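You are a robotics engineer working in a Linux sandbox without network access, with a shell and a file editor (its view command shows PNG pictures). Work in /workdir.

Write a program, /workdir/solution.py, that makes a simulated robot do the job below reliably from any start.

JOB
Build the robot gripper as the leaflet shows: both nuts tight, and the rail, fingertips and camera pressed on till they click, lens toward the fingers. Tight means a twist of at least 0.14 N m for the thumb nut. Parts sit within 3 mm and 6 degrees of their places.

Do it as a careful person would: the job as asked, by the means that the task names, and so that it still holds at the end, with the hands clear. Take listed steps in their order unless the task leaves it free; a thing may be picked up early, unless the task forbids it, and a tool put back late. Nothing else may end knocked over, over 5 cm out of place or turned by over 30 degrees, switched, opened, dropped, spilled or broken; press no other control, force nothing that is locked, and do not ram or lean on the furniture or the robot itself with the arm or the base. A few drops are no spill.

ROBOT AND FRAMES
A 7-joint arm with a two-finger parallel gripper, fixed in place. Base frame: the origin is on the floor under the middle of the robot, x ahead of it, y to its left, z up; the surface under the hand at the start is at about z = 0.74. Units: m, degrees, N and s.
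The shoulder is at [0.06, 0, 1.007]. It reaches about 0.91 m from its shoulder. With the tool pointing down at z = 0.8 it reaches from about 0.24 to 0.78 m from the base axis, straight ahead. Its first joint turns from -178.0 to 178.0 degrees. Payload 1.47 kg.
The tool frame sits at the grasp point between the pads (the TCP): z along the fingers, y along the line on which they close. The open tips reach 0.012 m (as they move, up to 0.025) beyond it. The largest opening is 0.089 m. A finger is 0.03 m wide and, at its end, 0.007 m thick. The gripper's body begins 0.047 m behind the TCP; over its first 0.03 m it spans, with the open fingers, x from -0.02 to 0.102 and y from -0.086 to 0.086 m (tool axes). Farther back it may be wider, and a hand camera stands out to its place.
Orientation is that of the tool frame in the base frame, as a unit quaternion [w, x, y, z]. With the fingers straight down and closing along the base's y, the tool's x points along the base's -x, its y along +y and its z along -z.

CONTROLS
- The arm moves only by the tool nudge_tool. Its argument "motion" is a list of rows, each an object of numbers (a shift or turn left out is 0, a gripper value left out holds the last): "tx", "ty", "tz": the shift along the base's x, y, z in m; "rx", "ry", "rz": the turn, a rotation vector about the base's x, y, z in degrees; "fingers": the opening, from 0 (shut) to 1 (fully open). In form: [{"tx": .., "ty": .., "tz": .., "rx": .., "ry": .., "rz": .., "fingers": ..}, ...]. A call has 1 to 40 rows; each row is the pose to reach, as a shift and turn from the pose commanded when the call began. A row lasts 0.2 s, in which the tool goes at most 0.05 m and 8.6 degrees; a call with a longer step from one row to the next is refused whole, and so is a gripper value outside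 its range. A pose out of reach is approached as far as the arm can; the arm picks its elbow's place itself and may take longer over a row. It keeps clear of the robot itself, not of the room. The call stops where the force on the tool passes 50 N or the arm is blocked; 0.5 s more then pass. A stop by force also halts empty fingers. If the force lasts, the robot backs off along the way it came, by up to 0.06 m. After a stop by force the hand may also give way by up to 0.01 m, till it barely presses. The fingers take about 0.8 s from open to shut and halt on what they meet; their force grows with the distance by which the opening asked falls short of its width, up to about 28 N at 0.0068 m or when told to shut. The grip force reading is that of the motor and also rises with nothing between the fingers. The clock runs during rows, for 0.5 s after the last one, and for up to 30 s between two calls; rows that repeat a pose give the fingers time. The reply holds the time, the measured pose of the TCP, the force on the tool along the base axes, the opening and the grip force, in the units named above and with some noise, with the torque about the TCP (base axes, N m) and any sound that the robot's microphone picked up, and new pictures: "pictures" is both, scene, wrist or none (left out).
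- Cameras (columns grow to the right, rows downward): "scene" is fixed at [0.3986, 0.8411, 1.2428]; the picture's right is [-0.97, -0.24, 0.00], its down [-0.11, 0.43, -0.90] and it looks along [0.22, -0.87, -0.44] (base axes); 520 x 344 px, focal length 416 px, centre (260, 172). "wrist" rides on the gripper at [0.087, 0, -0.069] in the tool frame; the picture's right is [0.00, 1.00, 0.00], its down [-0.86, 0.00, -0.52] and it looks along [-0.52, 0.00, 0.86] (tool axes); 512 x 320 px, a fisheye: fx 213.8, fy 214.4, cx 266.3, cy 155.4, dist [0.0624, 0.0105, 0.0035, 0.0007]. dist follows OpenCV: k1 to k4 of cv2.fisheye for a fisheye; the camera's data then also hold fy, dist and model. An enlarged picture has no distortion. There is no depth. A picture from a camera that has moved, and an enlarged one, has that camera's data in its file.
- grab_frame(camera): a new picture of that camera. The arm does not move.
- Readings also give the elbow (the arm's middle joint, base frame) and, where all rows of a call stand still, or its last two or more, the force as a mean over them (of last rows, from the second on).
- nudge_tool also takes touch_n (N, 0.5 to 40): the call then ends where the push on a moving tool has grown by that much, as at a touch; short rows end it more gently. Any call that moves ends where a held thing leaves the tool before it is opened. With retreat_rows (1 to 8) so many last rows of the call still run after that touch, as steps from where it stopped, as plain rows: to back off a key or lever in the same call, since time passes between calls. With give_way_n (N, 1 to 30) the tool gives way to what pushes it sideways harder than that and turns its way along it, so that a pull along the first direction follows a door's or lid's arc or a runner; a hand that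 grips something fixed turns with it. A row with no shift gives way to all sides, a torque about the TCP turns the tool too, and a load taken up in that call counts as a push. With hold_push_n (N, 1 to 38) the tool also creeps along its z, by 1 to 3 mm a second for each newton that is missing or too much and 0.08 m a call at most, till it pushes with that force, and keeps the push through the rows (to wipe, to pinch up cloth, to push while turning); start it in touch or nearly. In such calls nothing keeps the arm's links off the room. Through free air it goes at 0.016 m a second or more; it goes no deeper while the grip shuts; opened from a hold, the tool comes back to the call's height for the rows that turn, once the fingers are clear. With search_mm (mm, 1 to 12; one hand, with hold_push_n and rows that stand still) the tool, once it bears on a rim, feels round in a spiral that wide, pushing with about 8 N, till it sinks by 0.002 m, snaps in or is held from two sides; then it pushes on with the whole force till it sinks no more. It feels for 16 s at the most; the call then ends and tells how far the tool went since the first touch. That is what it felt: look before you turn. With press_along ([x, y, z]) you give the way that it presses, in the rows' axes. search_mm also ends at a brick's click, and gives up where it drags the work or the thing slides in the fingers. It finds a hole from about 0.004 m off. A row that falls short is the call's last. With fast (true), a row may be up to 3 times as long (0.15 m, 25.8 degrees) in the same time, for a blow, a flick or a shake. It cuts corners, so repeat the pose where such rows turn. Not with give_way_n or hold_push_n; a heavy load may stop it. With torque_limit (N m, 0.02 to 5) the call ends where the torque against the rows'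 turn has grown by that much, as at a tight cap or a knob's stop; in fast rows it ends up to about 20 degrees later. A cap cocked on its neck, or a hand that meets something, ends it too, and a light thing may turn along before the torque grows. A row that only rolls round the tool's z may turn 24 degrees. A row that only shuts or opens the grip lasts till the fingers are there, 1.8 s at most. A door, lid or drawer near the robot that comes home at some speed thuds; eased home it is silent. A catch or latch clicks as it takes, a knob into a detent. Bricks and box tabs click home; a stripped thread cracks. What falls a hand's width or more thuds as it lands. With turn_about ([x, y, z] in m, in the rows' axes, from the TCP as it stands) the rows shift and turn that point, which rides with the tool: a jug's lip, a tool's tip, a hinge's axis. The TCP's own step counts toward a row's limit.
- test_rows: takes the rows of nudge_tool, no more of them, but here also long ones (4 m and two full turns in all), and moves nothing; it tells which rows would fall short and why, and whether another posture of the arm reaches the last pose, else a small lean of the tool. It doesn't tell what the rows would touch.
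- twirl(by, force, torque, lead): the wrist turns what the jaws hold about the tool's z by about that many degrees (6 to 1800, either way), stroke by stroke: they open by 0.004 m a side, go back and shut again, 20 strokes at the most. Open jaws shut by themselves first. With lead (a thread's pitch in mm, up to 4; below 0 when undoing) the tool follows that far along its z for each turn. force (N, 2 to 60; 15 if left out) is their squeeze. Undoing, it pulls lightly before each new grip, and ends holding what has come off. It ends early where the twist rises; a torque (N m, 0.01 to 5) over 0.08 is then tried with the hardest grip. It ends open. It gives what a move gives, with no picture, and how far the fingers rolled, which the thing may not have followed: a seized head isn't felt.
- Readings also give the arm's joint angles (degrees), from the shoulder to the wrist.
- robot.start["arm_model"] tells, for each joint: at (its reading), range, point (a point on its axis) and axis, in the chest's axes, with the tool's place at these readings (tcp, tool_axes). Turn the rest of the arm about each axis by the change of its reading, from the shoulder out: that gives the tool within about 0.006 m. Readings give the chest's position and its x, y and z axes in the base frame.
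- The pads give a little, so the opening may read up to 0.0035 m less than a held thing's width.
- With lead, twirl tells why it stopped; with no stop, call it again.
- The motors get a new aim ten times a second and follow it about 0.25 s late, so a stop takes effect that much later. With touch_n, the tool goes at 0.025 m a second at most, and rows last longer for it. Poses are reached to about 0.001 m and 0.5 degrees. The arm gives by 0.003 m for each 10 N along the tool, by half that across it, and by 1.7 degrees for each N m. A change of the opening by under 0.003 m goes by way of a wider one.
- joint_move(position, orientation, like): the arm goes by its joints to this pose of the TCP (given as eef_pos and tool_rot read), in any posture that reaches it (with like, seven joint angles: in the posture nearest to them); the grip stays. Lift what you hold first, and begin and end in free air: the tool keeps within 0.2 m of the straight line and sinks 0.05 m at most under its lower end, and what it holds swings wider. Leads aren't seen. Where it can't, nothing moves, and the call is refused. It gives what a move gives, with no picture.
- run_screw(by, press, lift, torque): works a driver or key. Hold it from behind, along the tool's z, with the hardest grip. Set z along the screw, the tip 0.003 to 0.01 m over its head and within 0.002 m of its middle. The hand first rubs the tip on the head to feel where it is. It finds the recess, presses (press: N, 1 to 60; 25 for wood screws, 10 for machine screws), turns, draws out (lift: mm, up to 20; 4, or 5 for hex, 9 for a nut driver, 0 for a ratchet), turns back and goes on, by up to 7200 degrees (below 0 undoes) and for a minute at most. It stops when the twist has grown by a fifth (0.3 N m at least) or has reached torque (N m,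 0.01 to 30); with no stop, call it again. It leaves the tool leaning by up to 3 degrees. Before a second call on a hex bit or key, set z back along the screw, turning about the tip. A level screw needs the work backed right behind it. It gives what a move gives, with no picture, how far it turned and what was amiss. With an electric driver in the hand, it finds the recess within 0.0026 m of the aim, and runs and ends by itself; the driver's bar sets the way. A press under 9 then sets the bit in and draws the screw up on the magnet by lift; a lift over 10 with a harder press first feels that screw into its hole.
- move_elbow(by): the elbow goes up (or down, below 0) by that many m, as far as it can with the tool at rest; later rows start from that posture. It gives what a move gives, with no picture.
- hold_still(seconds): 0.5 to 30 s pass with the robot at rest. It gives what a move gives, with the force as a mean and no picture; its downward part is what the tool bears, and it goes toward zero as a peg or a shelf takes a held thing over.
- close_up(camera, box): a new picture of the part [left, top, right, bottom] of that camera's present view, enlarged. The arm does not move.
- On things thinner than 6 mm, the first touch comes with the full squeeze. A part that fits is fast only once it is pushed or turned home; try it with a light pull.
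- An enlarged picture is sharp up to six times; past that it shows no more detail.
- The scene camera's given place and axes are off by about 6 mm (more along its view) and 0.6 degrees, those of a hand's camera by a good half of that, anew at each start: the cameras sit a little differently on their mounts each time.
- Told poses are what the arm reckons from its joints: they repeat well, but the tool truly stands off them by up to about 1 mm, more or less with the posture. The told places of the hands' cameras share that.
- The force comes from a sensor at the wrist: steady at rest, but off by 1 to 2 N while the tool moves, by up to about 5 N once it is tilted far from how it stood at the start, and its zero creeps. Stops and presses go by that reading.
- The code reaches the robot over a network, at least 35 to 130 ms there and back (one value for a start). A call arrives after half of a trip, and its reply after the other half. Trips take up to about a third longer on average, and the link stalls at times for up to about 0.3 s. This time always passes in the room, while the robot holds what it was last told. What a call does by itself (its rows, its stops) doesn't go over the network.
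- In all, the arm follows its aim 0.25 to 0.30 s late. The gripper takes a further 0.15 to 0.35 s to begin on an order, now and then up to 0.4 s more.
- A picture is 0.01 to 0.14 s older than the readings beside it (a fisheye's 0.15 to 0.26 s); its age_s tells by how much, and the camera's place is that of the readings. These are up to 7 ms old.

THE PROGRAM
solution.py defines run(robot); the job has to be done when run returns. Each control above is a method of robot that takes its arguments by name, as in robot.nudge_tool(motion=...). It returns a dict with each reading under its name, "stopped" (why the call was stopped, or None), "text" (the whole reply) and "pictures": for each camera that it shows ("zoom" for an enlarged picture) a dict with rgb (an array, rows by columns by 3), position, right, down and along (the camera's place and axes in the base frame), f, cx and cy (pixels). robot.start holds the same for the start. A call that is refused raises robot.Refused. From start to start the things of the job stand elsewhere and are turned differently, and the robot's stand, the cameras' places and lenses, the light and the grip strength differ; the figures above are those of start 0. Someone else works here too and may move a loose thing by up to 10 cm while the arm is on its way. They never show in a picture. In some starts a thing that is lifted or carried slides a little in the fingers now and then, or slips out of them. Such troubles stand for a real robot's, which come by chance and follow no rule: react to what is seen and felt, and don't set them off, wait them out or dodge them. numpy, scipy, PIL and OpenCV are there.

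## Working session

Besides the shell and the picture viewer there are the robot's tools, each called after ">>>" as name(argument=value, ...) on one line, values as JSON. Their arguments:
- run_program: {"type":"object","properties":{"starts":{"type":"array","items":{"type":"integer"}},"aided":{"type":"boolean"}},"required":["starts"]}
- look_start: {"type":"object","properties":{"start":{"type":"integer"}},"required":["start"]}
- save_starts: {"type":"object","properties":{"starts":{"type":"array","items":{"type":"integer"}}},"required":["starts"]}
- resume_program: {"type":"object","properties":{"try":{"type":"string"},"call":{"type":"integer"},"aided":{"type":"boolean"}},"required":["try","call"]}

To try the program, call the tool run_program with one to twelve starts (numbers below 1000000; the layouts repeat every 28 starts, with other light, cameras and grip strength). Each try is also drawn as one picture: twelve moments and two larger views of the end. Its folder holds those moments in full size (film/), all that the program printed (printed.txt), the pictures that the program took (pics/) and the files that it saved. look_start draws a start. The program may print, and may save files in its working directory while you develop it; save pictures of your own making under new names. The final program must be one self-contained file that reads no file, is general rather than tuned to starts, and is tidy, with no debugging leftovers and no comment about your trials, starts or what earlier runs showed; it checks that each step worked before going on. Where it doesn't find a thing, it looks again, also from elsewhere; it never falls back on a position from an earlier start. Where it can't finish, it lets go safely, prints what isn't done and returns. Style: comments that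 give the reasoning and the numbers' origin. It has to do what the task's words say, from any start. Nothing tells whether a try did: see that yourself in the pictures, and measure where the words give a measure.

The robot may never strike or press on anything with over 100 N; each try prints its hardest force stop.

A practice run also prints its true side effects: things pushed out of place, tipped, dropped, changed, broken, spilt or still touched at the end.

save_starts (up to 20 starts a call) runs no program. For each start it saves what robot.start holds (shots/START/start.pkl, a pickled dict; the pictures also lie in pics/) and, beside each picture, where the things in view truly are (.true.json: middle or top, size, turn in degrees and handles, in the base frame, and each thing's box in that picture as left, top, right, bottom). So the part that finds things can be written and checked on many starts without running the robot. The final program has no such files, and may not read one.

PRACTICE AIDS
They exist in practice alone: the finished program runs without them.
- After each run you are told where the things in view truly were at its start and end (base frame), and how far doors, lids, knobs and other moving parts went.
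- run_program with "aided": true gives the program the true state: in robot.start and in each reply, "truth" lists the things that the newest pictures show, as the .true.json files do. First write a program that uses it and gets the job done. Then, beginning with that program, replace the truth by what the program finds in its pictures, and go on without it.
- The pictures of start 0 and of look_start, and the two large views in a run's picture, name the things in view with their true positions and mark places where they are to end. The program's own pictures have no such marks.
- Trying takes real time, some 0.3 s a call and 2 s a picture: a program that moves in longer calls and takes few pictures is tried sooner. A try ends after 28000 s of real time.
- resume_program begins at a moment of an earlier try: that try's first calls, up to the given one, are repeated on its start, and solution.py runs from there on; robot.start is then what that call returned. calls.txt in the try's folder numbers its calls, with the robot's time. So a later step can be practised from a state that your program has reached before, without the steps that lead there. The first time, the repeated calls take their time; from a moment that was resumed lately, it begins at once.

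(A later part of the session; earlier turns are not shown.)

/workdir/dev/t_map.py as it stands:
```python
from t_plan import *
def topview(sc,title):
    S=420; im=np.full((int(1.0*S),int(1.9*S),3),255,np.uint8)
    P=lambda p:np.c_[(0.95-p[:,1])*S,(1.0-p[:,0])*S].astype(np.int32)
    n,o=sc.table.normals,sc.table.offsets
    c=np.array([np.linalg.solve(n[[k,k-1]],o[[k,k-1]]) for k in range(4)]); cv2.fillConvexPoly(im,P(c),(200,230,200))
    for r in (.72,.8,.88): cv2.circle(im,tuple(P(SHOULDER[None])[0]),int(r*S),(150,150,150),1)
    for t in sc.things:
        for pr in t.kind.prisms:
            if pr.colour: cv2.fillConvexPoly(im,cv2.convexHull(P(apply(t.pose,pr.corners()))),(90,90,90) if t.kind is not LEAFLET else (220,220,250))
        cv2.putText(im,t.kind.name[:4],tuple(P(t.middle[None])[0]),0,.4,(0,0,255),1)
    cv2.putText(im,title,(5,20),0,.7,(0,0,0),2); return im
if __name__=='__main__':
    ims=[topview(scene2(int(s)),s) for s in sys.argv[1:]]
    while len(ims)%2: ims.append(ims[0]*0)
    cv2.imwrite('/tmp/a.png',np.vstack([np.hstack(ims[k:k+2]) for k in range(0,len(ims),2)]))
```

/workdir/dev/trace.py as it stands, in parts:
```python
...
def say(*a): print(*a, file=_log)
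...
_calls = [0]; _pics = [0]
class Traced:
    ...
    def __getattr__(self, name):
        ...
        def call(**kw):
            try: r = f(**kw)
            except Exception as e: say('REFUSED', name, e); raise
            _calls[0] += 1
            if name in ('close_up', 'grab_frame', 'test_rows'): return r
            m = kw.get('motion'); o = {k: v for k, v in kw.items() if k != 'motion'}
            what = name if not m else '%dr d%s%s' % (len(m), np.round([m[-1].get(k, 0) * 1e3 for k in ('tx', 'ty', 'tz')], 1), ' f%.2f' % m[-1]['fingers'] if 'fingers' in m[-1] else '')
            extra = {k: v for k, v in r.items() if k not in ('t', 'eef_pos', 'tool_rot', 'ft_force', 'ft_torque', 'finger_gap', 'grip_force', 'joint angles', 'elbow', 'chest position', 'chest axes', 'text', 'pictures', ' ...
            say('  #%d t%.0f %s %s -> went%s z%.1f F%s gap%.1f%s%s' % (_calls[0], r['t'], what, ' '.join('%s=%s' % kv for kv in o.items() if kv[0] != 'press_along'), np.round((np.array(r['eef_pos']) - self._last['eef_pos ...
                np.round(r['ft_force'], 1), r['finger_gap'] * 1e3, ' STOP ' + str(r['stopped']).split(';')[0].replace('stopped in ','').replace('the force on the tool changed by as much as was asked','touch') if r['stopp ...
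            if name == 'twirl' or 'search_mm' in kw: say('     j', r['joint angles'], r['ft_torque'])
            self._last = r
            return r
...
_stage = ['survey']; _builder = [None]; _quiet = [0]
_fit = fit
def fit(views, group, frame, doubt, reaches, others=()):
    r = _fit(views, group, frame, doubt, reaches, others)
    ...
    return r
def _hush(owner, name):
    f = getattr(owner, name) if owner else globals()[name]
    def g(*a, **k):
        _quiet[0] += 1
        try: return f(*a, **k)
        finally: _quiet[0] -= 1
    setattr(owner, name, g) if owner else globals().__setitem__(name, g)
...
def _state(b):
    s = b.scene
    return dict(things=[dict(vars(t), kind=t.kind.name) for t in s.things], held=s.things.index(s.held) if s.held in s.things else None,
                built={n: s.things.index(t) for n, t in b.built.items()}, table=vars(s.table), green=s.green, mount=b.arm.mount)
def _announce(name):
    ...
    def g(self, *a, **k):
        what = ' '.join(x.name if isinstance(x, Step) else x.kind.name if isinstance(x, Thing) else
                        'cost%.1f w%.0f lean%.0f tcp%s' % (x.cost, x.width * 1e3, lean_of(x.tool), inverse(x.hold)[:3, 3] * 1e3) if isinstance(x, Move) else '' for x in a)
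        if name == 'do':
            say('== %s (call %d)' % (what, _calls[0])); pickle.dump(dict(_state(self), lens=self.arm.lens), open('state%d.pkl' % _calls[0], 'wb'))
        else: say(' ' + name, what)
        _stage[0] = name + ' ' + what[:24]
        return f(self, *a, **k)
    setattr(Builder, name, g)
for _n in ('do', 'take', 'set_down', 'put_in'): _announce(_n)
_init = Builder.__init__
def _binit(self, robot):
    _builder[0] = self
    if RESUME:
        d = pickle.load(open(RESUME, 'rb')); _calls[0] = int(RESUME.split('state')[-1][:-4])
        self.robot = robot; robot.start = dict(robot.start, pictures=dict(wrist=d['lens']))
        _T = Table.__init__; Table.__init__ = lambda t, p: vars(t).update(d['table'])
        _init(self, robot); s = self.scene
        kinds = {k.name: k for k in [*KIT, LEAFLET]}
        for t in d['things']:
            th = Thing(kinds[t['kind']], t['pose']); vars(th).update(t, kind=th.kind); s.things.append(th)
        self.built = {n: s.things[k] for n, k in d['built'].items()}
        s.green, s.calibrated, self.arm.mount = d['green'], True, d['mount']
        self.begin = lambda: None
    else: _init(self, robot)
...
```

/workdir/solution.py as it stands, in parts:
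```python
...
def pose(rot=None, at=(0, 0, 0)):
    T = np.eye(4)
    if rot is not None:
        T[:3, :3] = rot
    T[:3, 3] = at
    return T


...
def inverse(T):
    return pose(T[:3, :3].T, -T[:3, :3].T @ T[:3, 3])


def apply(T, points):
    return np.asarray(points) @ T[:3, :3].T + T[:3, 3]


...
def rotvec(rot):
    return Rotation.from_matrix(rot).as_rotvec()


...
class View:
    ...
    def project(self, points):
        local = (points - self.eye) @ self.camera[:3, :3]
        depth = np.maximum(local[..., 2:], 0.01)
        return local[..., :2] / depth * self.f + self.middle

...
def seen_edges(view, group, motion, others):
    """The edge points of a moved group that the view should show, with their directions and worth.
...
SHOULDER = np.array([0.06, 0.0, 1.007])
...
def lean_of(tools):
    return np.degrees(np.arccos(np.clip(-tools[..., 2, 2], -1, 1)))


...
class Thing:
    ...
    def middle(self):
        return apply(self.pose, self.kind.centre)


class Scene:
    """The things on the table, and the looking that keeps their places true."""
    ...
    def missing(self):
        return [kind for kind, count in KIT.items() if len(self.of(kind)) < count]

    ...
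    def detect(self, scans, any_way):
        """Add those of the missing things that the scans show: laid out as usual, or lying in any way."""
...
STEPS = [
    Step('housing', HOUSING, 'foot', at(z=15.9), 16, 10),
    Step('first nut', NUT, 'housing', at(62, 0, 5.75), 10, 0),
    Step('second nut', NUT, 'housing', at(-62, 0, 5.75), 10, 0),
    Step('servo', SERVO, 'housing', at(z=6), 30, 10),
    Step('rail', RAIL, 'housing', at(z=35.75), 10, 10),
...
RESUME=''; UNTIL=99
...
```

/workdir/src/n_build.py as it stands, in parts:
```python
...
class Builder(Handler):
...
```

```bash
            here.costs += 2.0 * (like & (np.linalg.norm(grasps.tools[:, :3, 3] - tool[:3, 3], axis=1) < 0.008))
        here.test(np.flatnonzero(np.isfinite(here.costs.min(0))))
        yield here


def can_take(thing, relief):
    return any(len(best_grasps([Stance(thing.kind, thing.pose, relief, skews=(skew,))])[0]) for skew in (0, 12, -12))


def plan_move(scene, thing, seat, lean, haste=0.0, ahead=None):
    """The next move for a part, or None. Haste makes a further stop dearer.

    With ahead, the shapes that will be built before its turn comes, the part is only moved to a stop.
    """
    kind, relief = thing.kind, scene.relief(thing)
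    later = Relief(scene.shapes(thing) + ahead, scene.table) if ahead else relief
    there = Stance(kind, seat, later, lean)
    there.test(np.flatnonzero(np.isfinite(there.costs.min(0))))
    for here in stances_of(thing, relief):
        grasps, costs = best_grasps([here, there]) if ahead is None and not here.skews.any() else ([], [])
        moves = [move_of(cost - haste, thing, here, grasp, twin=inverse(seat) @ there.place(grasp))
                 for grasp, cost in zip(grasps, costs)]
        least = (here.grasps.costs + here.costs.min(0)).min() + (there.grasps.costs + there.costs.min(0)).min()
        if not moves or moves[0].cost > least + REGRASP:
            moves += staged_moves(scene, later, thing, here, there.costs.min(0))
        if moves:
            return min(moves, key=lambda move: move.cost)
    return None


def plan_drag(scene, thing):
    """A pull that brings a part 25 mm or more nearer, with the shut fingers behind it or in its hole; or None."""
    kind, relief = thing.kind, scene.relief(thing)
    weight, body = apply(thing.pose, kind.weight_at), apply(thing.pose, kind.points[::3])
    fingers = box_points([np.add(box, [(-2, 2)] * 3) for box in hand_boxes(0)[0]], 3)
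    corner, radius = np.array([-0.016, 0, tip_reach(0)]), math.dist(weight[:2], SHOULDER[:2])
    marks, drags = np.arange(0, 0.16, 0.003)[:, None], []
    for veer, facing, lean in itertools.product(range(-60, 61, 15), (0, 0.5, 1), (0, 15, 30, 38, 46, 54)):
        outward = heading(weight - SHOULDER)
        pull = -turn('z', outward + veer)[:, 0]
        rot = turn('z', outward + facing * veer) @ turn('y', -lean) @ DOWN
        first = pose(rot, np.r_[weight[:2], TABLE_Z + 0.0025] - rot @ corner)
        for back in marks[:, 0]:
            tool = shifted(first, -back * pull)
            if not kind.occupies(apply(inverse(thing.pose) @ tool, fingers)).any():
                break
        tools = np.array([shifted(tool, way) for way in marks * pull])
        free = np.isfinite(strain(tools)) & (relief.spare(tools, 0, 0) > MM)
        free &= relief.above(body + (marks * pull)[:, None], 8) > -0.002
        if free[0]:
            length = marks[np.argmin(np.r_[free, False]) - 1, 0]
            # With the tool upright the arm reaches 0.72 m from its shoulder; to 0.66 m is near enough.
            gain = radius - max(0.66, math.dist((weight + length * pull)[:2], SHOULDER[:2]))
            if gain > 0.025:
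                length = min(length, 0.015 + (radius - 0.66) / math.cos(math.radians(veer)))
                drags.append(Drag(strain(tool[None])[0] + abs(veer) / 60 - 60 * gain, thing, tool, length * pull))
    return min(drags, key=lambda drag: drag.cost, default=None)


def plan_rest(scene, thing):
    """A place on the table for a part as it is held now, or None."""
    kind, relief = thing.kind, scene.relief(thing)
    width, found = round(thing.width, 3), []
    rests = [(rest @ twin, cost + (rest is not kind.usual)) for rest, cost in zip(kind.rests, stop_costs(kind))
             for twin in kind.twins[:4] if lean_of(rest @ twin @ inverse(thing.hold)) < MOST_LEAN + 5]
    for (count, spot), (rest, cost) in itertools.product(enumerate(free_spots(scene, relief, thing)[:10]), rests):
        places = np.array([pose(turn('z', yaw), spot) @ rest for yaw in range(0, 360, 30)])
        tools = places @ inverse(thing.hold)
        # After a slide the fingers may reach lower than the part; a fall of 5 mm does it no harm.
        costs = strain(tools) + np.where(relief.spare(tools, width, width + PLAY) > -0.005, cost + 0.2 * count, np.inf)
        found += [(cost, place) for cost, place in zip(costs, places) if cost < np.inf]
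    return min(found, key=lambda f: f[0], default=(0, None))[1]
''')
open('src/l_steps.py','w').write('''

# ---------------------------------------------------------------------------
# The leaflet's steps
# ---------------------------------------------------------------------------

# Each part has its seat on a host (mm) and goes in by depth (mm); the hand may lean so far (degrees) there.
Step = collections.namedtuple('Step', 'name kind host seat depth lean')
# A link joins one of the crank's pins to a slider's; with the slider at x = 61 mm they are 46 mm apart, as its holes are.
CRANK_PIN, SLIDER_PIN = np.array([0, 18, 10]) * MM, np.array([-16, 8, 10]) * MM
STEPS = [
    Step('housing', HOUSING, 'foot', at(z=16), 16, 10),
    Step('first nut', NUT, 'foot', at(62, 0, 22), 10, 0),
    Step('second nut', NUT, 'foot', at(-62, 0, 22), 10, 0),
    Step('servo', SERVO, 'housing', at(z=6), 30, 10),
    Step('rail', RAIL, 'servo', at(z=30), 10, 10),
    Step('crank', CRANK, 'servo', at(z=40), 14, 10),
    Step('first slider', SLIDER, 'rail', at(60.7, 0, 10), 6, 10),
    Step('second slider', SLIDER, 'rail', at(-60.7, 0, 10, 180), 6, 10),
    Step('first link', LINK, 'first slider', None, 11, 10),
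    Step('second link', LINK, 'second slider', None, 11, 10),
    Step('first finger', FINGER, 'first slider', at(10, 0, 10), 18, 50),
    Step('second finger', FINGER, 'second slider', at(10, 0, 10), 18, 50),
    Step('first fingertip', FINGERTIP, 'first finger', at(-13, 0, 66), 18, 10),
    Step('second fingertip', FINGERTIP, 'second finger', at(-13, 0, 66), 18, 10),
    Step('post', POST, 'housing', at(0, 44, 6), 18, 30),
    Step('camera', CAMERA, 'post', at(0, 14, 82), 12, 10)]
CLICKING = (RAIL, FINGERTIP, CAMERA)

# How a seated part can be off its seat, with 0.3 to 0.6 mm of clearance: along x and y (mm), tilted, turned (degrees).
SLACK = {FOOT: (0.3, 0.3, 0.01, 0.15), HOUSING: (0.3, 0.3, 0.01, 0.2), NUT: (0.3, 0.3, 0.1, 0.01),
         SERVO: (0.3, 0.3, 0.2, 0.7), RAIL: (0.4, 0.4, 0.02, 0.7), CRANK: (0.3, 0.3, 0.05, 2),
         SLIDER: (1.5, 0.4, 0.05, 0.7), LINK: (0.7, 0.5, 0.1, 1), FINGER: (0.5, 0.3, 0.8, 1),
         FINGERTIP: (0.5, 0.5, 0.7, 1.5), POST: (0.2, 0.2, 1, 1), CAMERA: (0.7, 0.7, 1, 1.5)}


def link_pins(step, poses):
    """The two pins for a link: of the crank's two, the one on the same side as the slider's."""
    slider = apply(poses[step.host], SLIDER_PIN)
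    return min(apply(poses['crank'], [CRANK_PIN * (1, s, 1) for s in SIDES]), key=lambda p: math.dist(p, slider)), slider


def seat_of(step, poses):
    """Where a step's part belongs, given the poses of the parts before it by their steps' names."""
    if step.kind is LINK:
        a, b = link_pins(step, poses)
        return pose(turn('z', heading(b - a)), (a + b) / 2)
    return poses[step.host] @ step.seat
''')
open('src/m_work.py','w').write('''

# ---------------------------------------------------------------------------
# Taking parts and setting them down
# ---------------------------------------------------------------------------

# From this far back along the fingers (mm) the camera sees a part past the fingertips.
HOVER = 55


class Handler:
    """Moves single parts about the table."""

    def __init__(self, robot):
        self.arm = Arm(robot)
        self.scene = Scene(self.arm, robot.start['pictures'])

    def approach(self, thing, tool, gap):
        """Hover, see where the part truly is, and bring the fingers to it. Returns the tool's pose aimed at."""
        arm, planned = self.arm, thing.pose
        self.scene.travel(tool @ at(z=-HOVER), gap)
        self.scene.locate(thing)
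        if apart(thing.kind, planned, thing.pose) > 0.005 or angle_between(planned, thing.pose) > 6:
            raise Trouble(f'the {thing.kind.name} lies otherwise than it seemed')
        tool = thing.pose @ inverse(planned) @ tool
        arm.creep([tool @ at(z=-40), tool], 4, 4)
        if math.dist(arm.tool[:3, 3], tool[:3, 3]) > 0.002:
            self.back_out(thing, tool, gap)
            raise Trouble(f'the fingers stopped short of the {thing.kind.name}')
        return tool

    def back_out(self, thing, tool, gap):
        """Give up a grasp, and see to it that the next try is another one."""
        thing.failed.append(inverse(thing.pose) @ tool)
        self.arm.grip(gap)
        self.arm.follow([self.arm.tool @ at(z=-40)], pace=0.5)

    def take(self, move):
        arm, thing = self.arm, move.thing
        planned = inverse(thing.pose) @ move.tool
        tool = self.approach(thing, move.tool, move.opening)
        arm.grip(0)
        # The pads give, so the gap may read up to 3.5 mm less than the width.
        if not -0.004 < arm.gap - move.width < 0.002:
            self.back_out(thing, thing.pose @ planned, move.opening)
            raise Trouble(f'the fingers did not close on the {thing.kind.name}')
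        # The pads centre the part and square it up; within their plane it stays as it lay.
        off = inverse(arm.tool) @ tool
        thing.hold = pose(turn('y', math.degrees(rotvec(off[:3, :3])[1])), off[:3, 3] * (1, 0, 1)) @ move.hold
        thing.width, self.scene.held = arm.gap, thing
        # What stands in a slot or socket comes out straight up, and slowly.
        sunk = -self.scene.relief().above(thing.corners, 1)
        if sunk > 0.003 and arm.creep([shifted(arm.tool, (min(sunk, 0.03) + 0.003) * UP)], 15):
            self.scene.check_hold()
            self.let_go()
            raise Trouble(f'the {thing.kind.name} is stuck')
        self.scene.check_hold()

    def held_corners(self):
        held = self.scene.held
        return apply(self.arm.tool @ held.hold, held.kind.corners)

    def measure_hold(self, view):
        """See how the part sits in the fingers.

        One picture tells its distance only to about 1 mm, so its depth in the fingers is left as the arm
        found it, unless the picture shows a slide of more than that.
        """
        arm, thing = self.arm, self.scene.held
        others = self.scene.around(thing)
        frame, group = arm.tool @ at(z=tip_reach(arm.gap) / MM - 8), [(thing.kind, thing.pose)]
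        firm = fit([view], group, frame, (1, 0.2, 0.1, 0.2, 0.6, 0.3), (3, *FINE), others)
        slid = wide_fit([view], group, frame, (3, 0.2, 3, 0.4, 6, 0.6), others)
        differ = np.linalg.norm(apply(firm.motion, thing.corners) - apply(slid.motion, thing.corners), axis=1).mean()
        result = slid if slid.share > firm.share + (0.1 if differ < 1.8 * MM else -0.01) else firm
        if result.share < SEEN:
            raise Trouble(f'the {thing.kind.name} does not sit in the fingers as it should')
        thing.hold = inverse(arm.tool) @ result.motion @ thing.pose

    def let_go(self):
        arm, thing = self.arm, self.scene.held
        thing.pose, self.scene.held = arm.tool @ thing.hold, None
        arm.grip(thing.width + PLAY)
        arm.follow([arm.tool @ at(z=-35)], pace=0.5)

    def set_down(self, place, look=True):
        scene, arm, thing = self.scene, self.arm, self.scene.held
        scene.travel(raised(place @ inverse(thing.hold), 14))
        if look:
            self.measure_hold(arm.look(self.held_corners(), 130))
        tool = place @ inverse(thing.hold)
        if not arm.creep([raised(tool, 14), raised(tool, 3)], 3, 2):
            arm.creep([raised(tool, -8)], 2, 0.6)
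        scene.check_hold()
        if look and arm.tool[2, 3] - tool[2, 3] > 0.006:
            scene.blocked.append(np.r_[place[:2, 3], TABLE_Z])
            raise Trouble(f'the {thing.kind.name} met something where it was to be set down')
        self.let_go()
        thing.pose, thing.level = place, True

    def put_aside(self):
        """Free the hand after some trouble. If the part's hold is in doubt, it is set down by touch alone."""
        scene = self.scene
        for look in (True, False):
            place = scene.held and plan_rest(scene, scene.held)
            try:
                if place is not None:
                    self.set_down(place, look)
            except Trouble as trouble:
                print(f'While setting a part down: {trouble}.')
        if scene.held:
            raise Trouble(f'there is no place to set the {scene.held.kind.name} down')

    def drag(self, drag):
        arm, thing = self.arm, drag.thing
        tool = self.approach(thing, drag.tool, 0)
        arm.creep([shifted(tool, drag.pull)], 10, 4)
        self.scene.lose(thing, [thing.middle + arm.tool[:3, 3] - tool[:3, 3]])
        clear = shifted(arm.tool, -0.003 * unit(drag.pull))
        arm.follow([clear, clear @ at(z=-40), raised(clear @ at(z=-40), 50)], pace=0.4)
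''')
open('src/n_build.py','w').write('''

# ---------------------------------------------------------------------------
# Building
# ---------------------------------------------------------------------------

# The nuts must take 0.14 N m; the rest is for what the wrist's sensor and side loads add.
TWIST = 0.2
# A nut sinks 8 mm in 6.5 turns.
PITCH = 1.25
# The arm finds a seat's height to about 1 mm and the shallowest seat is 6 mm deep, so this (m) tells in from out.
SEATED = 0.0025


class Builder(Handler):
    def __init__(self, robot):
        super().__init__(robot)
        self.built = {}

    def poses(self):
        """Where each step's part is or will be."""
        poses = {name: thing.pose for name, thing in self.built.items()}
        for step in STEPS:
            poses.setdefault(step.name, seat_of(step, poses))
        return poses

    def seat(self, step):
        return seat_of(step, self.poses())

    def ahead(self, step):
        """The shapes still to be built before this step."""
        poses = self.poses()
        return [(other.kind, poses[other.name]) for other in STEPS[:STEPS.index(step)] if other.name not in self.built]

    # Seeing the work

    def measure_build(self, view, about):
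        """Find the work as a whole. It stands flat on the table, which settles its height."""
        built = list(self.built.values())
        frame = pose(self.built['foot'].pose[:3, :3], about)
        result = wide_fit([view], [(t.kind, t.pose) for t in built], frame, (2, 2, 0.01, 0.01, 0.01, 0.7),
                          self.scene.around(*built))
        if result.share < SEEN:
            if len(built) == 1:
                self.scene.lose(self.built.pop('foot'), [built[0].middle])
            raise Trouble('the work is not where it was')
        for thing in built:
            thing.pose = result.motion @ thing.pose

    def measure_part(self, view, thing):
        """Find a seated part within its slack. True if the picture shows it there."""
        x, y, tilt, spin = SLACK[thing.kind]
        result = fit([view], [(thing.kind, thing.pose)], thing.pose, (x, y, 0.02, tilt, tilt, spin), (2.5, *FINE),
                     self.scene.around(thing))
        if result.share > SEEN and result.count > 15:
            thing.pose = result.motion @ thing.pose
            return True
        return False

    def hosts(self, step):
        return [self.built[name] for name in (step.host, *['crank'] * (step.kind is LINK))]

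    def view_seat(self, step):
        """Take a picture of a seat and of what the hand holds, and measure the work and the seat's hosts in it."""
        seat = self.seat(step)
        corners = [apply(seat, step.kind.corners), *([self.held_corners()] if self.scene.held else [])]
        view = self.arm.look(np.vstack(corners), 160)
        if self.scene.held:
            self.measure_hold(view)
        self.measure_build(view, seat[:3, 3])
        for host in self.hosts(step):
            self.measure_part(view, host)
        return view

    def confirm(self, thing, step):
        """Count a part that was let go as built, once a picture shows it in its seat."""
        scene = self.scene
        thing.pose = self.seat(step)
        for angle in (None, 90, -90, 180):
            if angle is not None:
                tool = raised(pose(turn('z', angle) @ self.built['foot'].pose[:3, :3] @ turn('z', 90) @ DOWN,
                                   np.r_[thing.middle[:2], thing.corners[:, 2].max()]), 70)
                if not np.isfinite(strain(tool[None])[0]) or scene.relief().spare(tool[None], 0.06, 0.06)[0] < 0.005:
                    continue
                scene.travel(tool, 0.06)
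            view = self.view_seat(step)
            thing.pose = self.seat(step)
            if self.measure_part(view, thing):
                thing.built, self.built[step.name] = True, thing
                return
        scene.lose(thing, [thing.middle])
        raise Trouble(f'the {thing.kind.name} is not to be seen in its seat')

    # Putting parts in

    def line_up(self, step, twin):
        """Bring the held part just over its seat. Returns the tool's pose that has it seated."""
        scene, arm, thing = self.scene, self.arm, self.scene.held
        for _ in range(3):
            self.view_seat(step)
            tool = self.seat(step) @ twin @ inverse(thing.hold)
            width = round(thing.width, 3)
            if strain(tool[None])[0] == np.inf or scene.relief().spare(tool[None], width, width + PLAY)[0] < -0.3 * MM:
                raise Trouble(f'as the {thing.kind.name} is held, the hand has no room at its seat')
            if step.kind is NUT and (lean_of(tool) > 2 or np.linalg.norm(thing.hold[:2, 3]) > 0.0015):
                raise Trouble('the nut is held off the axis that it is to turn about')
            far = math.dist(arm.tool[:2, 3], tool[:2, 3]) > 0.003 or angle_between(arm.tool, tool) > 3
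            arm.follow([raised(tool, step.depth + 8)] + [raised(tool, step.depth + 3)] * (not far), pace=0.3)
            scene.check_hold()
            if not far:
                return tool
        raise Trouble(f'the {thing.kind.name} will not line up with its seat')

    def insert(self, step, twin, reach):
        """Lower the held part into its seat, feeling for it up to reach (mm) aside. True if it is home."""
        scene, arm, thing = self.scene, self.arm, self.scene.held
        tool = self.line_up(step, twin)
        heard = len(arm.sounds)
        arm.creep([raised(tool, -3)], 4, 1.25)
        scene.check_hold()
        if step.kind is NUT:
            return abs(arm.tool[2, 3] - tool[2, 3] - 0.0085) < 0.003
        if arm.tool[2, 3] - tool[2, 3] > SEATED:
            arm.feel(12 if step.kind in CLICKING else 9, reach)
            scene.check_hold()
        # A press far out on the rail levers it off its catch from about 20 N on, so it grows by steps.
        for push in (8, 12, 16, 20):
            if step.kind in CLICKING and arm.sounds[heard:][-1:] != ['snap'] and arm.tool[2, 3] - tool[2, 3] < 0.006:
                arm.creep([raised(arm.tool, -12)], push, 0.6)
        if abs(arm.tool[2, 3] - tool[2, 3]) > SEATED or (step.kind in CLICKING and 'snap' not in arm.sounds[heard:]):
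            return False
        if step.kind is SLIDER:
            # It drops into the channel anywhere along the rail, but its link needs it within 1 mm.
            along = self.seat(step)[:3, 0]
            off = (tool[:3, 3] - arm.tool[:3, 3]) @ along
            if abs(off) > 0.6 * MM:
                arm.creep([raised(shifted(arm.tool, off * along), 0.3)], 3, 0.6)
        return True

    def put_in(self, step, twin):
        scene, arm, thing = self.scene, self.arm, self.scene.held
        scene.travel(raised(self.seat(step) @ twin @ inverse(thing.hold), step.depth + 8))
        for reach in (3, 4, 5):
            if self.insert(step, twin, reach):
                break
            self.withdraw(step)
        else:
            raise Trouble(f'the {thing.kind.name} does not go in')
        if step.kind is NUT:
            self.screw(step)
        else:
            self.let_go()
        self.confirm(thing, step)

    def withdraw(self, step):
        """Lift the held part till it is clear of its seat. After a press the arm first has to give up its lead."""
        arm = self.arm
        for _ in range(4):
            lift = self.seat(step)[2, 3] + (step.depth + 8) * MM - self.held_corners()[:, 2].min()
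            if lift > 0.002:
                arm.creep([shifted(arm.tool, lift * UP)], 20)
                self.scene.check_hold()

    def screw(self, step):
        """Run the nut that stands on its stud down and tighten it."""
        scene, arm, nut = self.scene, self.arm, self.scene.held
        nut.pose, scene.held = arm.tool @ nut.hold, None
        for _ in range(7):
            stop = arm.call('twirl', by=1800, force=20, torque=TWIST, lead=PITCH)['stopped']
            view = self.view_seat(step)
            seat = self.seat(step)
            height = (arm.tool @ nut.hold)[2, 3] - seat[2, 3]
            start = shifted(seat, max(0, height) * UP)
            result = wide_fit([view], [(NUT, start)], start, (0.2, 0.2, 3, 0.1, 0.1, 0.01), scene.around(nut))
            if result.share < SEEN:
                arm.follow([raised(arm.tool, 35)], pace=0.5)
                scene.lose(nut, [nut.middle])
                raise Trouble('the nut has come off its stud')
            nut.pose = result.motion @ start
            height = nut.pose[2, 3] - seat[2, 3]
            if 'twist' in str(stop) and height < 0.0015:
                arm.follow([raised(arm.tool, 35)], pace=0.5)
                return
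            # The fingers follow the thread blindly, so they are put back in their place on the nut.
            place = seat[:3, 3] + (height + abs(nut.hold[2, 3])) * UP
            arm.creep([pose(arm.tool[:3, :3], place)], 3, 1)
        arm.follow([raised(arm.tool, 35)], pace=0.5)
        raise Trouble('the nut does not come tight')

    # Choosing what to do next

    def find_missing(self, kind):
        """Look for whatever was lost, and for a part of this kind if none is at hand."""
        scene = self.scene
        if len(scene.hints) or not scene.of(FOOT) or not any(not thing.built for thing in scene.of(kind)):
            scene.search()
        if not scene.of(FOOT):
            raise Trouble('the foot is not to be found')
        if 'foot' not in self.built:
            foot = self.built['foot'] = scene.of(FOOT)[0]
            # The foot is the same both ways round. With the post on the far side, the arm needn't reach over it.
            foot.pose = foot.pose @ at(yaw=180 * (foot.pose[:3, 1] @ (foot.middle - SHOULDER) < 0))
            foot.built = True

    def early_move(self, thing):
        """A move to a stop for a part whose turn has not come, or None."""
        step = [step for step in STEPS if step.kind is thing.kind][-1]
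        return plan_move(self.scene, thing, self.seat(step), step.lean, ahead=self.ahead(step))

    def make_way(self, thing):
        """For a part that can't be taken: move what keeps the hand from it, or drag it nearer, or clear a lane for that."""
        scene = self.scene
        lane = thing.middle + 0.06 * unit((SHOULDER - thing.middle) * (1, 1, 0))
        near = sorted((other for other in scene.loose() if other is not thing and math.dist(other.middle, lane) < 0.22),
                      key=lambda other: np.linalg.norm(other.corners - lane, axis=1).min())[:5]
        blockers = [other for other in near if can_take(thing, scene.relief(thing, other))]
        drag = plan_drag(scene, thing)
        if drag:
            return self.drag(drag)
        for other in blockers + near:
            move = self.early_move(other)
            if move:
                self.take(move)
                return self.set_down(move.stop)
        raise Trouble(f'there is no way to take the {thing.kind.name}')

    def fetch_early(self):
        """Move a part that the growing work would put out of reach. True if there was one."""
        scene = self.scene
        for step in STEPS[5:]:
            for thing in [thing for thing in scene.loose() if thing.kind is step.kind]:
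                later = Relief([shape for shape in scene.shapes(thing) if not shape[0].grips] + self.ahead(step), scene.table)
                if not can_take(thing, later):
                    move = self.early_move(thing)
                    if move:
                        self.take(move)
                        self.set_down(move.stop)
                    else:
                        self.make_way(thing)
                    return True
        return False

    def advance(self, step, tries):
        """One move toward a step. Each earlier try makes one more regrasp less welcome."""
        scene = self.scene
        self.find_missing(step.kind)
        if scene.held:
            self.put_aside()
        if step is STEPS[0] and tries < 6 and self.fetch_early():
            return
        parts = [thing for thing in scene.loose() if thing.kind is step.kind]
        if not parts:
            raise Trouble(f'no {step.kind.name} is to be found')
        moves = [plan_move(scene, thing, self.seat(step), step.lean, min(tries, 2)) for thing in parts]
        if not any(moves):
            return self.make_way(parts[tries % len(parts)])
        move = min(filter(None, moves), key=lambda move: move.cost)
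        self.take(move)
        if move.stop is None:
            self.put_in(step, move.twin)
        else:
            self.set_down(move.stop)

    def do(self, step):
        for tries in range(16):
            try:
                self.advance(step, tries)
            except Trouble as trouble:
                print(f'At the {step.name}: {trouble}.')
            if step.name in self.built:
                return True
        return False

    def finish(self):
        """Free the hand and take it well clear of the work."""
        scene = self.scene
        if scene.held:
            self.put_aside()
        bearing = np.clip(self.arm.numbers()[0], -45, 45)
        scene.travel(from_polar((bearing, 0.3, 1.05, 0, 0, 0)), FULL_GAP)


def run(robot):
    builder = Builder(robot)
    try:
        builder.begin()
        all(step.name in builder.built or builder.do(step) for step in STEPS)
        builder.finish()
    except Trouble as trouble:
        print(f'Stopped: {trouble}.')
    left = [step.name for step in STEPS if step.name not in builder.built]
    print('Not done: ' + ', '.join(left) + '.' if left else 'The gripper is built.')
''')
sub('src/n_build.py','builder.begin()','builder.scene.survey()')
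EOF
cat > dev/t_plan.py <<'EOF'
from t_bad import *
def scene2(s):
    sc,real=scene_of(s)
    if real:
        L,V=views_of(s); g=green_of(V); scans=[Scan(v,g,FULL_GAP) for v in V]
        sc.things=[Thing(LEAFLET,T) for T in leaflet_places(scans)]; sc.detect(scans,False)
    return sc
def show(T):
    n=polar(T); return 'r%.2f L%2.0f roll%4.0f'%(n[1],lean_of(T),n[5])
class Dry(Builder):
    def __init__(self,sc): self.scene=sc; self.built={}; self.out=[]; sc.search=lambda:None; sc.hints=sc.hints[:0]
    def take(self,m):
        self.m=m
        if verbose: print('  ',m.thing.kind.name,'cost %.1f'%m.cost,'w%.0f'%(m.width*1e3),'pick',show(m.tool),'tcp',inverse(m.hold)[:3,3]*1e3,'stop %s %s'%(show(m.stop@inverse(m.hold)),m.stop[2,:3]) if m.stop is not None else '')
    def set_down(self,p):
        m=self.m; m.thing.pose=p; self.out.append(m.thing.kind.name+('S' if m.opening>m.width+PLAY+1e-4 else '')+('^' if p[2,2]>.99 and m.thing.kind in(FINGER,POST) else '>'))
    def put_in(self,st,twin):
        t=self.m.thing; t.pose=self.seat(st); t.built=True; self.built[st.name]=t; L=lean_of(t.pose@twin@inverse(self.m.hold))
        self.out.append('%s%s'%(st.kind.name[0].upper(),'%.0f'%L if L>6 else ''))
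    def drag(self,d):
        d.thing.pose=shifted(d.thing.pose,d.pull-.009*unit(d.pull)); self.out.append('DRAG-%s(%.0f %s)'%(d.thing.kind.name,np.linalg.norm(d.pull)*1e3,show(d.tool)))
verbose=os.environ.get('V')
if __name__=='__main__':
  for s in map(int,sys.argv[1:]):
    sc=scene2(s); t0=time.time(); b=Dry(sc)
    for st in STEPS:
        if not [t for t in sc.loose() if t.kind is st.kind]:
            th=Thing(st.kind,b.seat(st)); sc.things.append(th); th.built=True; b.built[st.name]=th; continue
        for tries in range(8):
            try: b.advance(st,tries)
            except Trouble as e: b.out.append('!!'+str(e)); break
            if st.name in b.built: break
        if st.name not in b.built: b.out.append('FAIL'); break
    print(s,'%.0fs'%(time.time()-t0),' '.join(b.out),flush=True)
EOF
cd dev && (timeout 500 python t_plan.py 6 24 23 > /tmp/p1.txt 2>&1 & timeout 500 python t_plan.py 20 11 26 > /tmp/p2.txt 2>&1; wait; cat /tmp/p1.txt /tmp/p2.txt)
```

```text
6 29s H N nut> N servo> S DRAG-rail(99 r0.82 L30 roll   0) R10 C S S10 L L F35 finger> F50 F F post^ P C
24 22s H10 N N servo> S DRAG-rail(75 r0.85 L46 roll   0) rail> R C S S10 L L finger^ F F40 F F P
23 24s H N nut> N servo> S R C S S L L F35 post^ fingerS> F50 F F P
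20 25s H N nut> N S DRAG-rail(159 r0.82 L30 roll  -0) R C S S L link> L F45 finger> F50 F F post^ P
11 24s H N nut> N S R C S S L post^ link> L F45 finger> F50 F F P C
26 20s H N N S R C S slider> S L link> L finger^ F finger> F50 F F10 post^ P
```

```bash
cd /workdir && python - <<'EOF'
p='dev/trace.py'; s=open(p).read()
i=s.index("_fit = fit\n"); j=s.index("def _hush")
s=s[:i]+'''def _logged(f, tag):
    def g(views, group, frame, doubt, *rest):
        _quiet[0] += 1
        try: r = f(views, group, frame, doubt, *rest)
        finally: _quiet[0] -= 1
        if not _quiet[0] and len(views) == 1 and hasattr(views[0], 'drawn') and isinstance(group[0][0], Kind):
            v = views[0]; D = inverse(frame) @ r.motion @ frame
            say('  %s v%d %s: share %.2f n%d d%s r%s' % (tag, v.number, group[0][0].name if len(group) == 1 else 'build', r.share, r.count, np.round(D[:3, 3] * 1e3, 1), np.round(np.degrees(rotvec(D[:3, :3])), 1)))
            pts = apply(r.motion, seen_edges(v, group, r.motion, rest[-1])[0])
            for u in v.project(pts): cv2.circle(v.drawn, tuple((u * 16).astype(int)), 12, ((255, 0, 255) if tag == 'fit' else (255, 255, 0)) if len(group) == 1 else (0, 255, 0), -1, cv2.LINE_AA, 4)
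        return r
    return g
fit = _logged(fit, 'fit'); wide_fit = _logged(wide_fit, 'wide')
'''+s[j:]
s=s.replace("""'cost%.1f w%.0f lean%.0f tcp%s' % (x.cost,""","""'%s cost%.1f w%.0f lean%.0f tcp%s' % (x.thing.kind.name, x.cost,""")
s=s.replace("if isinstance(x, Move) else ''","if isinstance(x, Move) else '%s lean%.0f pull%s' % (x.thing.kind.name, lean_of(x.tool), x.pull * 1e3) if isinstance(x, Drag) else ''")
s=s.replace("""        if name == 'do':
            say('== %s (call %d)' % (what, _calls[0]));""","""        if name == 'advance':
            say('== %s try %d (call %d) cpu %.0f' % (what, a[1], _calls[0], time.process_time()));""")
s=s.replace("for _n in ('do', 'take', 'set_down', 'put_in')","for _n in ('advance', 'take', 'set_down', 'put_in', 'drag', 'make_way', 'put_aside', 'confirm', 'finish')")
s=s.replace("self.begin = lambda: None","s.survey = lambda: None; s.hints = d.get('hints', s.hints); s.held = None if d['held'] is None else s.things[d['held']]")
s=s.replace("green=s.green,","green=s.green, hints=s.hints,")
s=s.replace("if name == 'twirl' or 'search_mm' in kw:","if name in ('twirl', 'move_elbow'):")
s+='''_detect = Scene.detect
def _d(self, scans, any_way):
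    before = list(self.things); _detect(self, scans, any_way)
    say('  detect(%d scans): new %s; missing %s' % (len(scans), ['%s r%.2f z%.0f up%s' % (t.kind.name, math.dist(t.middle[:2], SHOULDER[:2]), t.middle[2] * 1e3, np.round(t.pose[2, :3], 1)) for t in self.things if t not in before] if before[2:] else '..', [k.name for k in self.missing()]))
Scene.detect = _d
if UNTIL < 99: STEPS_ALL = STEPS; _do = Builder.do; Builder.do = lambda self, step: STEPS.index(step) < UNTIL and _do(self, step)
'''
open(p,'w').write(s)
EOF
cat > mk.sh <<'EOF'
#!/bin/bash
# mk.sh [RESUME state path] [UNTIL] [extra dev file]: traced dev build.   ./mk.sh final : the plain program
cd /workdir
if [ "$1" = final ]; then cat src/*.py > solution.py
else (cat src/*.py; echo "RESUME='${1:+/workdir/$1}'; UNTIL=${2:-99}"; [ -n "$3" ] && cat dev/$3; cat dev/trace.py) > solution.py; fi
python -m py_compile solution.py && rm -rf __pycache__
EOF
cat > dev/sum.sh <<'EOF'
#!/bin/bash
# sum.sh RUN : one block per start with the troubles
for d in /workdir/runs/$1*; do f=$d/trace.txt
echo "## $(basename $d) $(grep -o ' t[0-9]* ' $f | tail -1) calls $(grep -c '^  #' $f) searches $(grep -c search_mm $f) pops $(grep -c "pop" $f) $(grep -o 'cpu [0-9]*' $f | tail -1) last: $(grep '^==' $f | tail -1 | cut -c4-40)"
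grep -E '^!!|Error|REFUSED' $f | uniq -c | sed -E 's/^ +1 //; s/^ +//; s/!! //' | cut -c1-150 | head -${N:-8}; done
EOF
chmod +x dev/sum.sh; ./mk.sh
```

```text
(no output)
```

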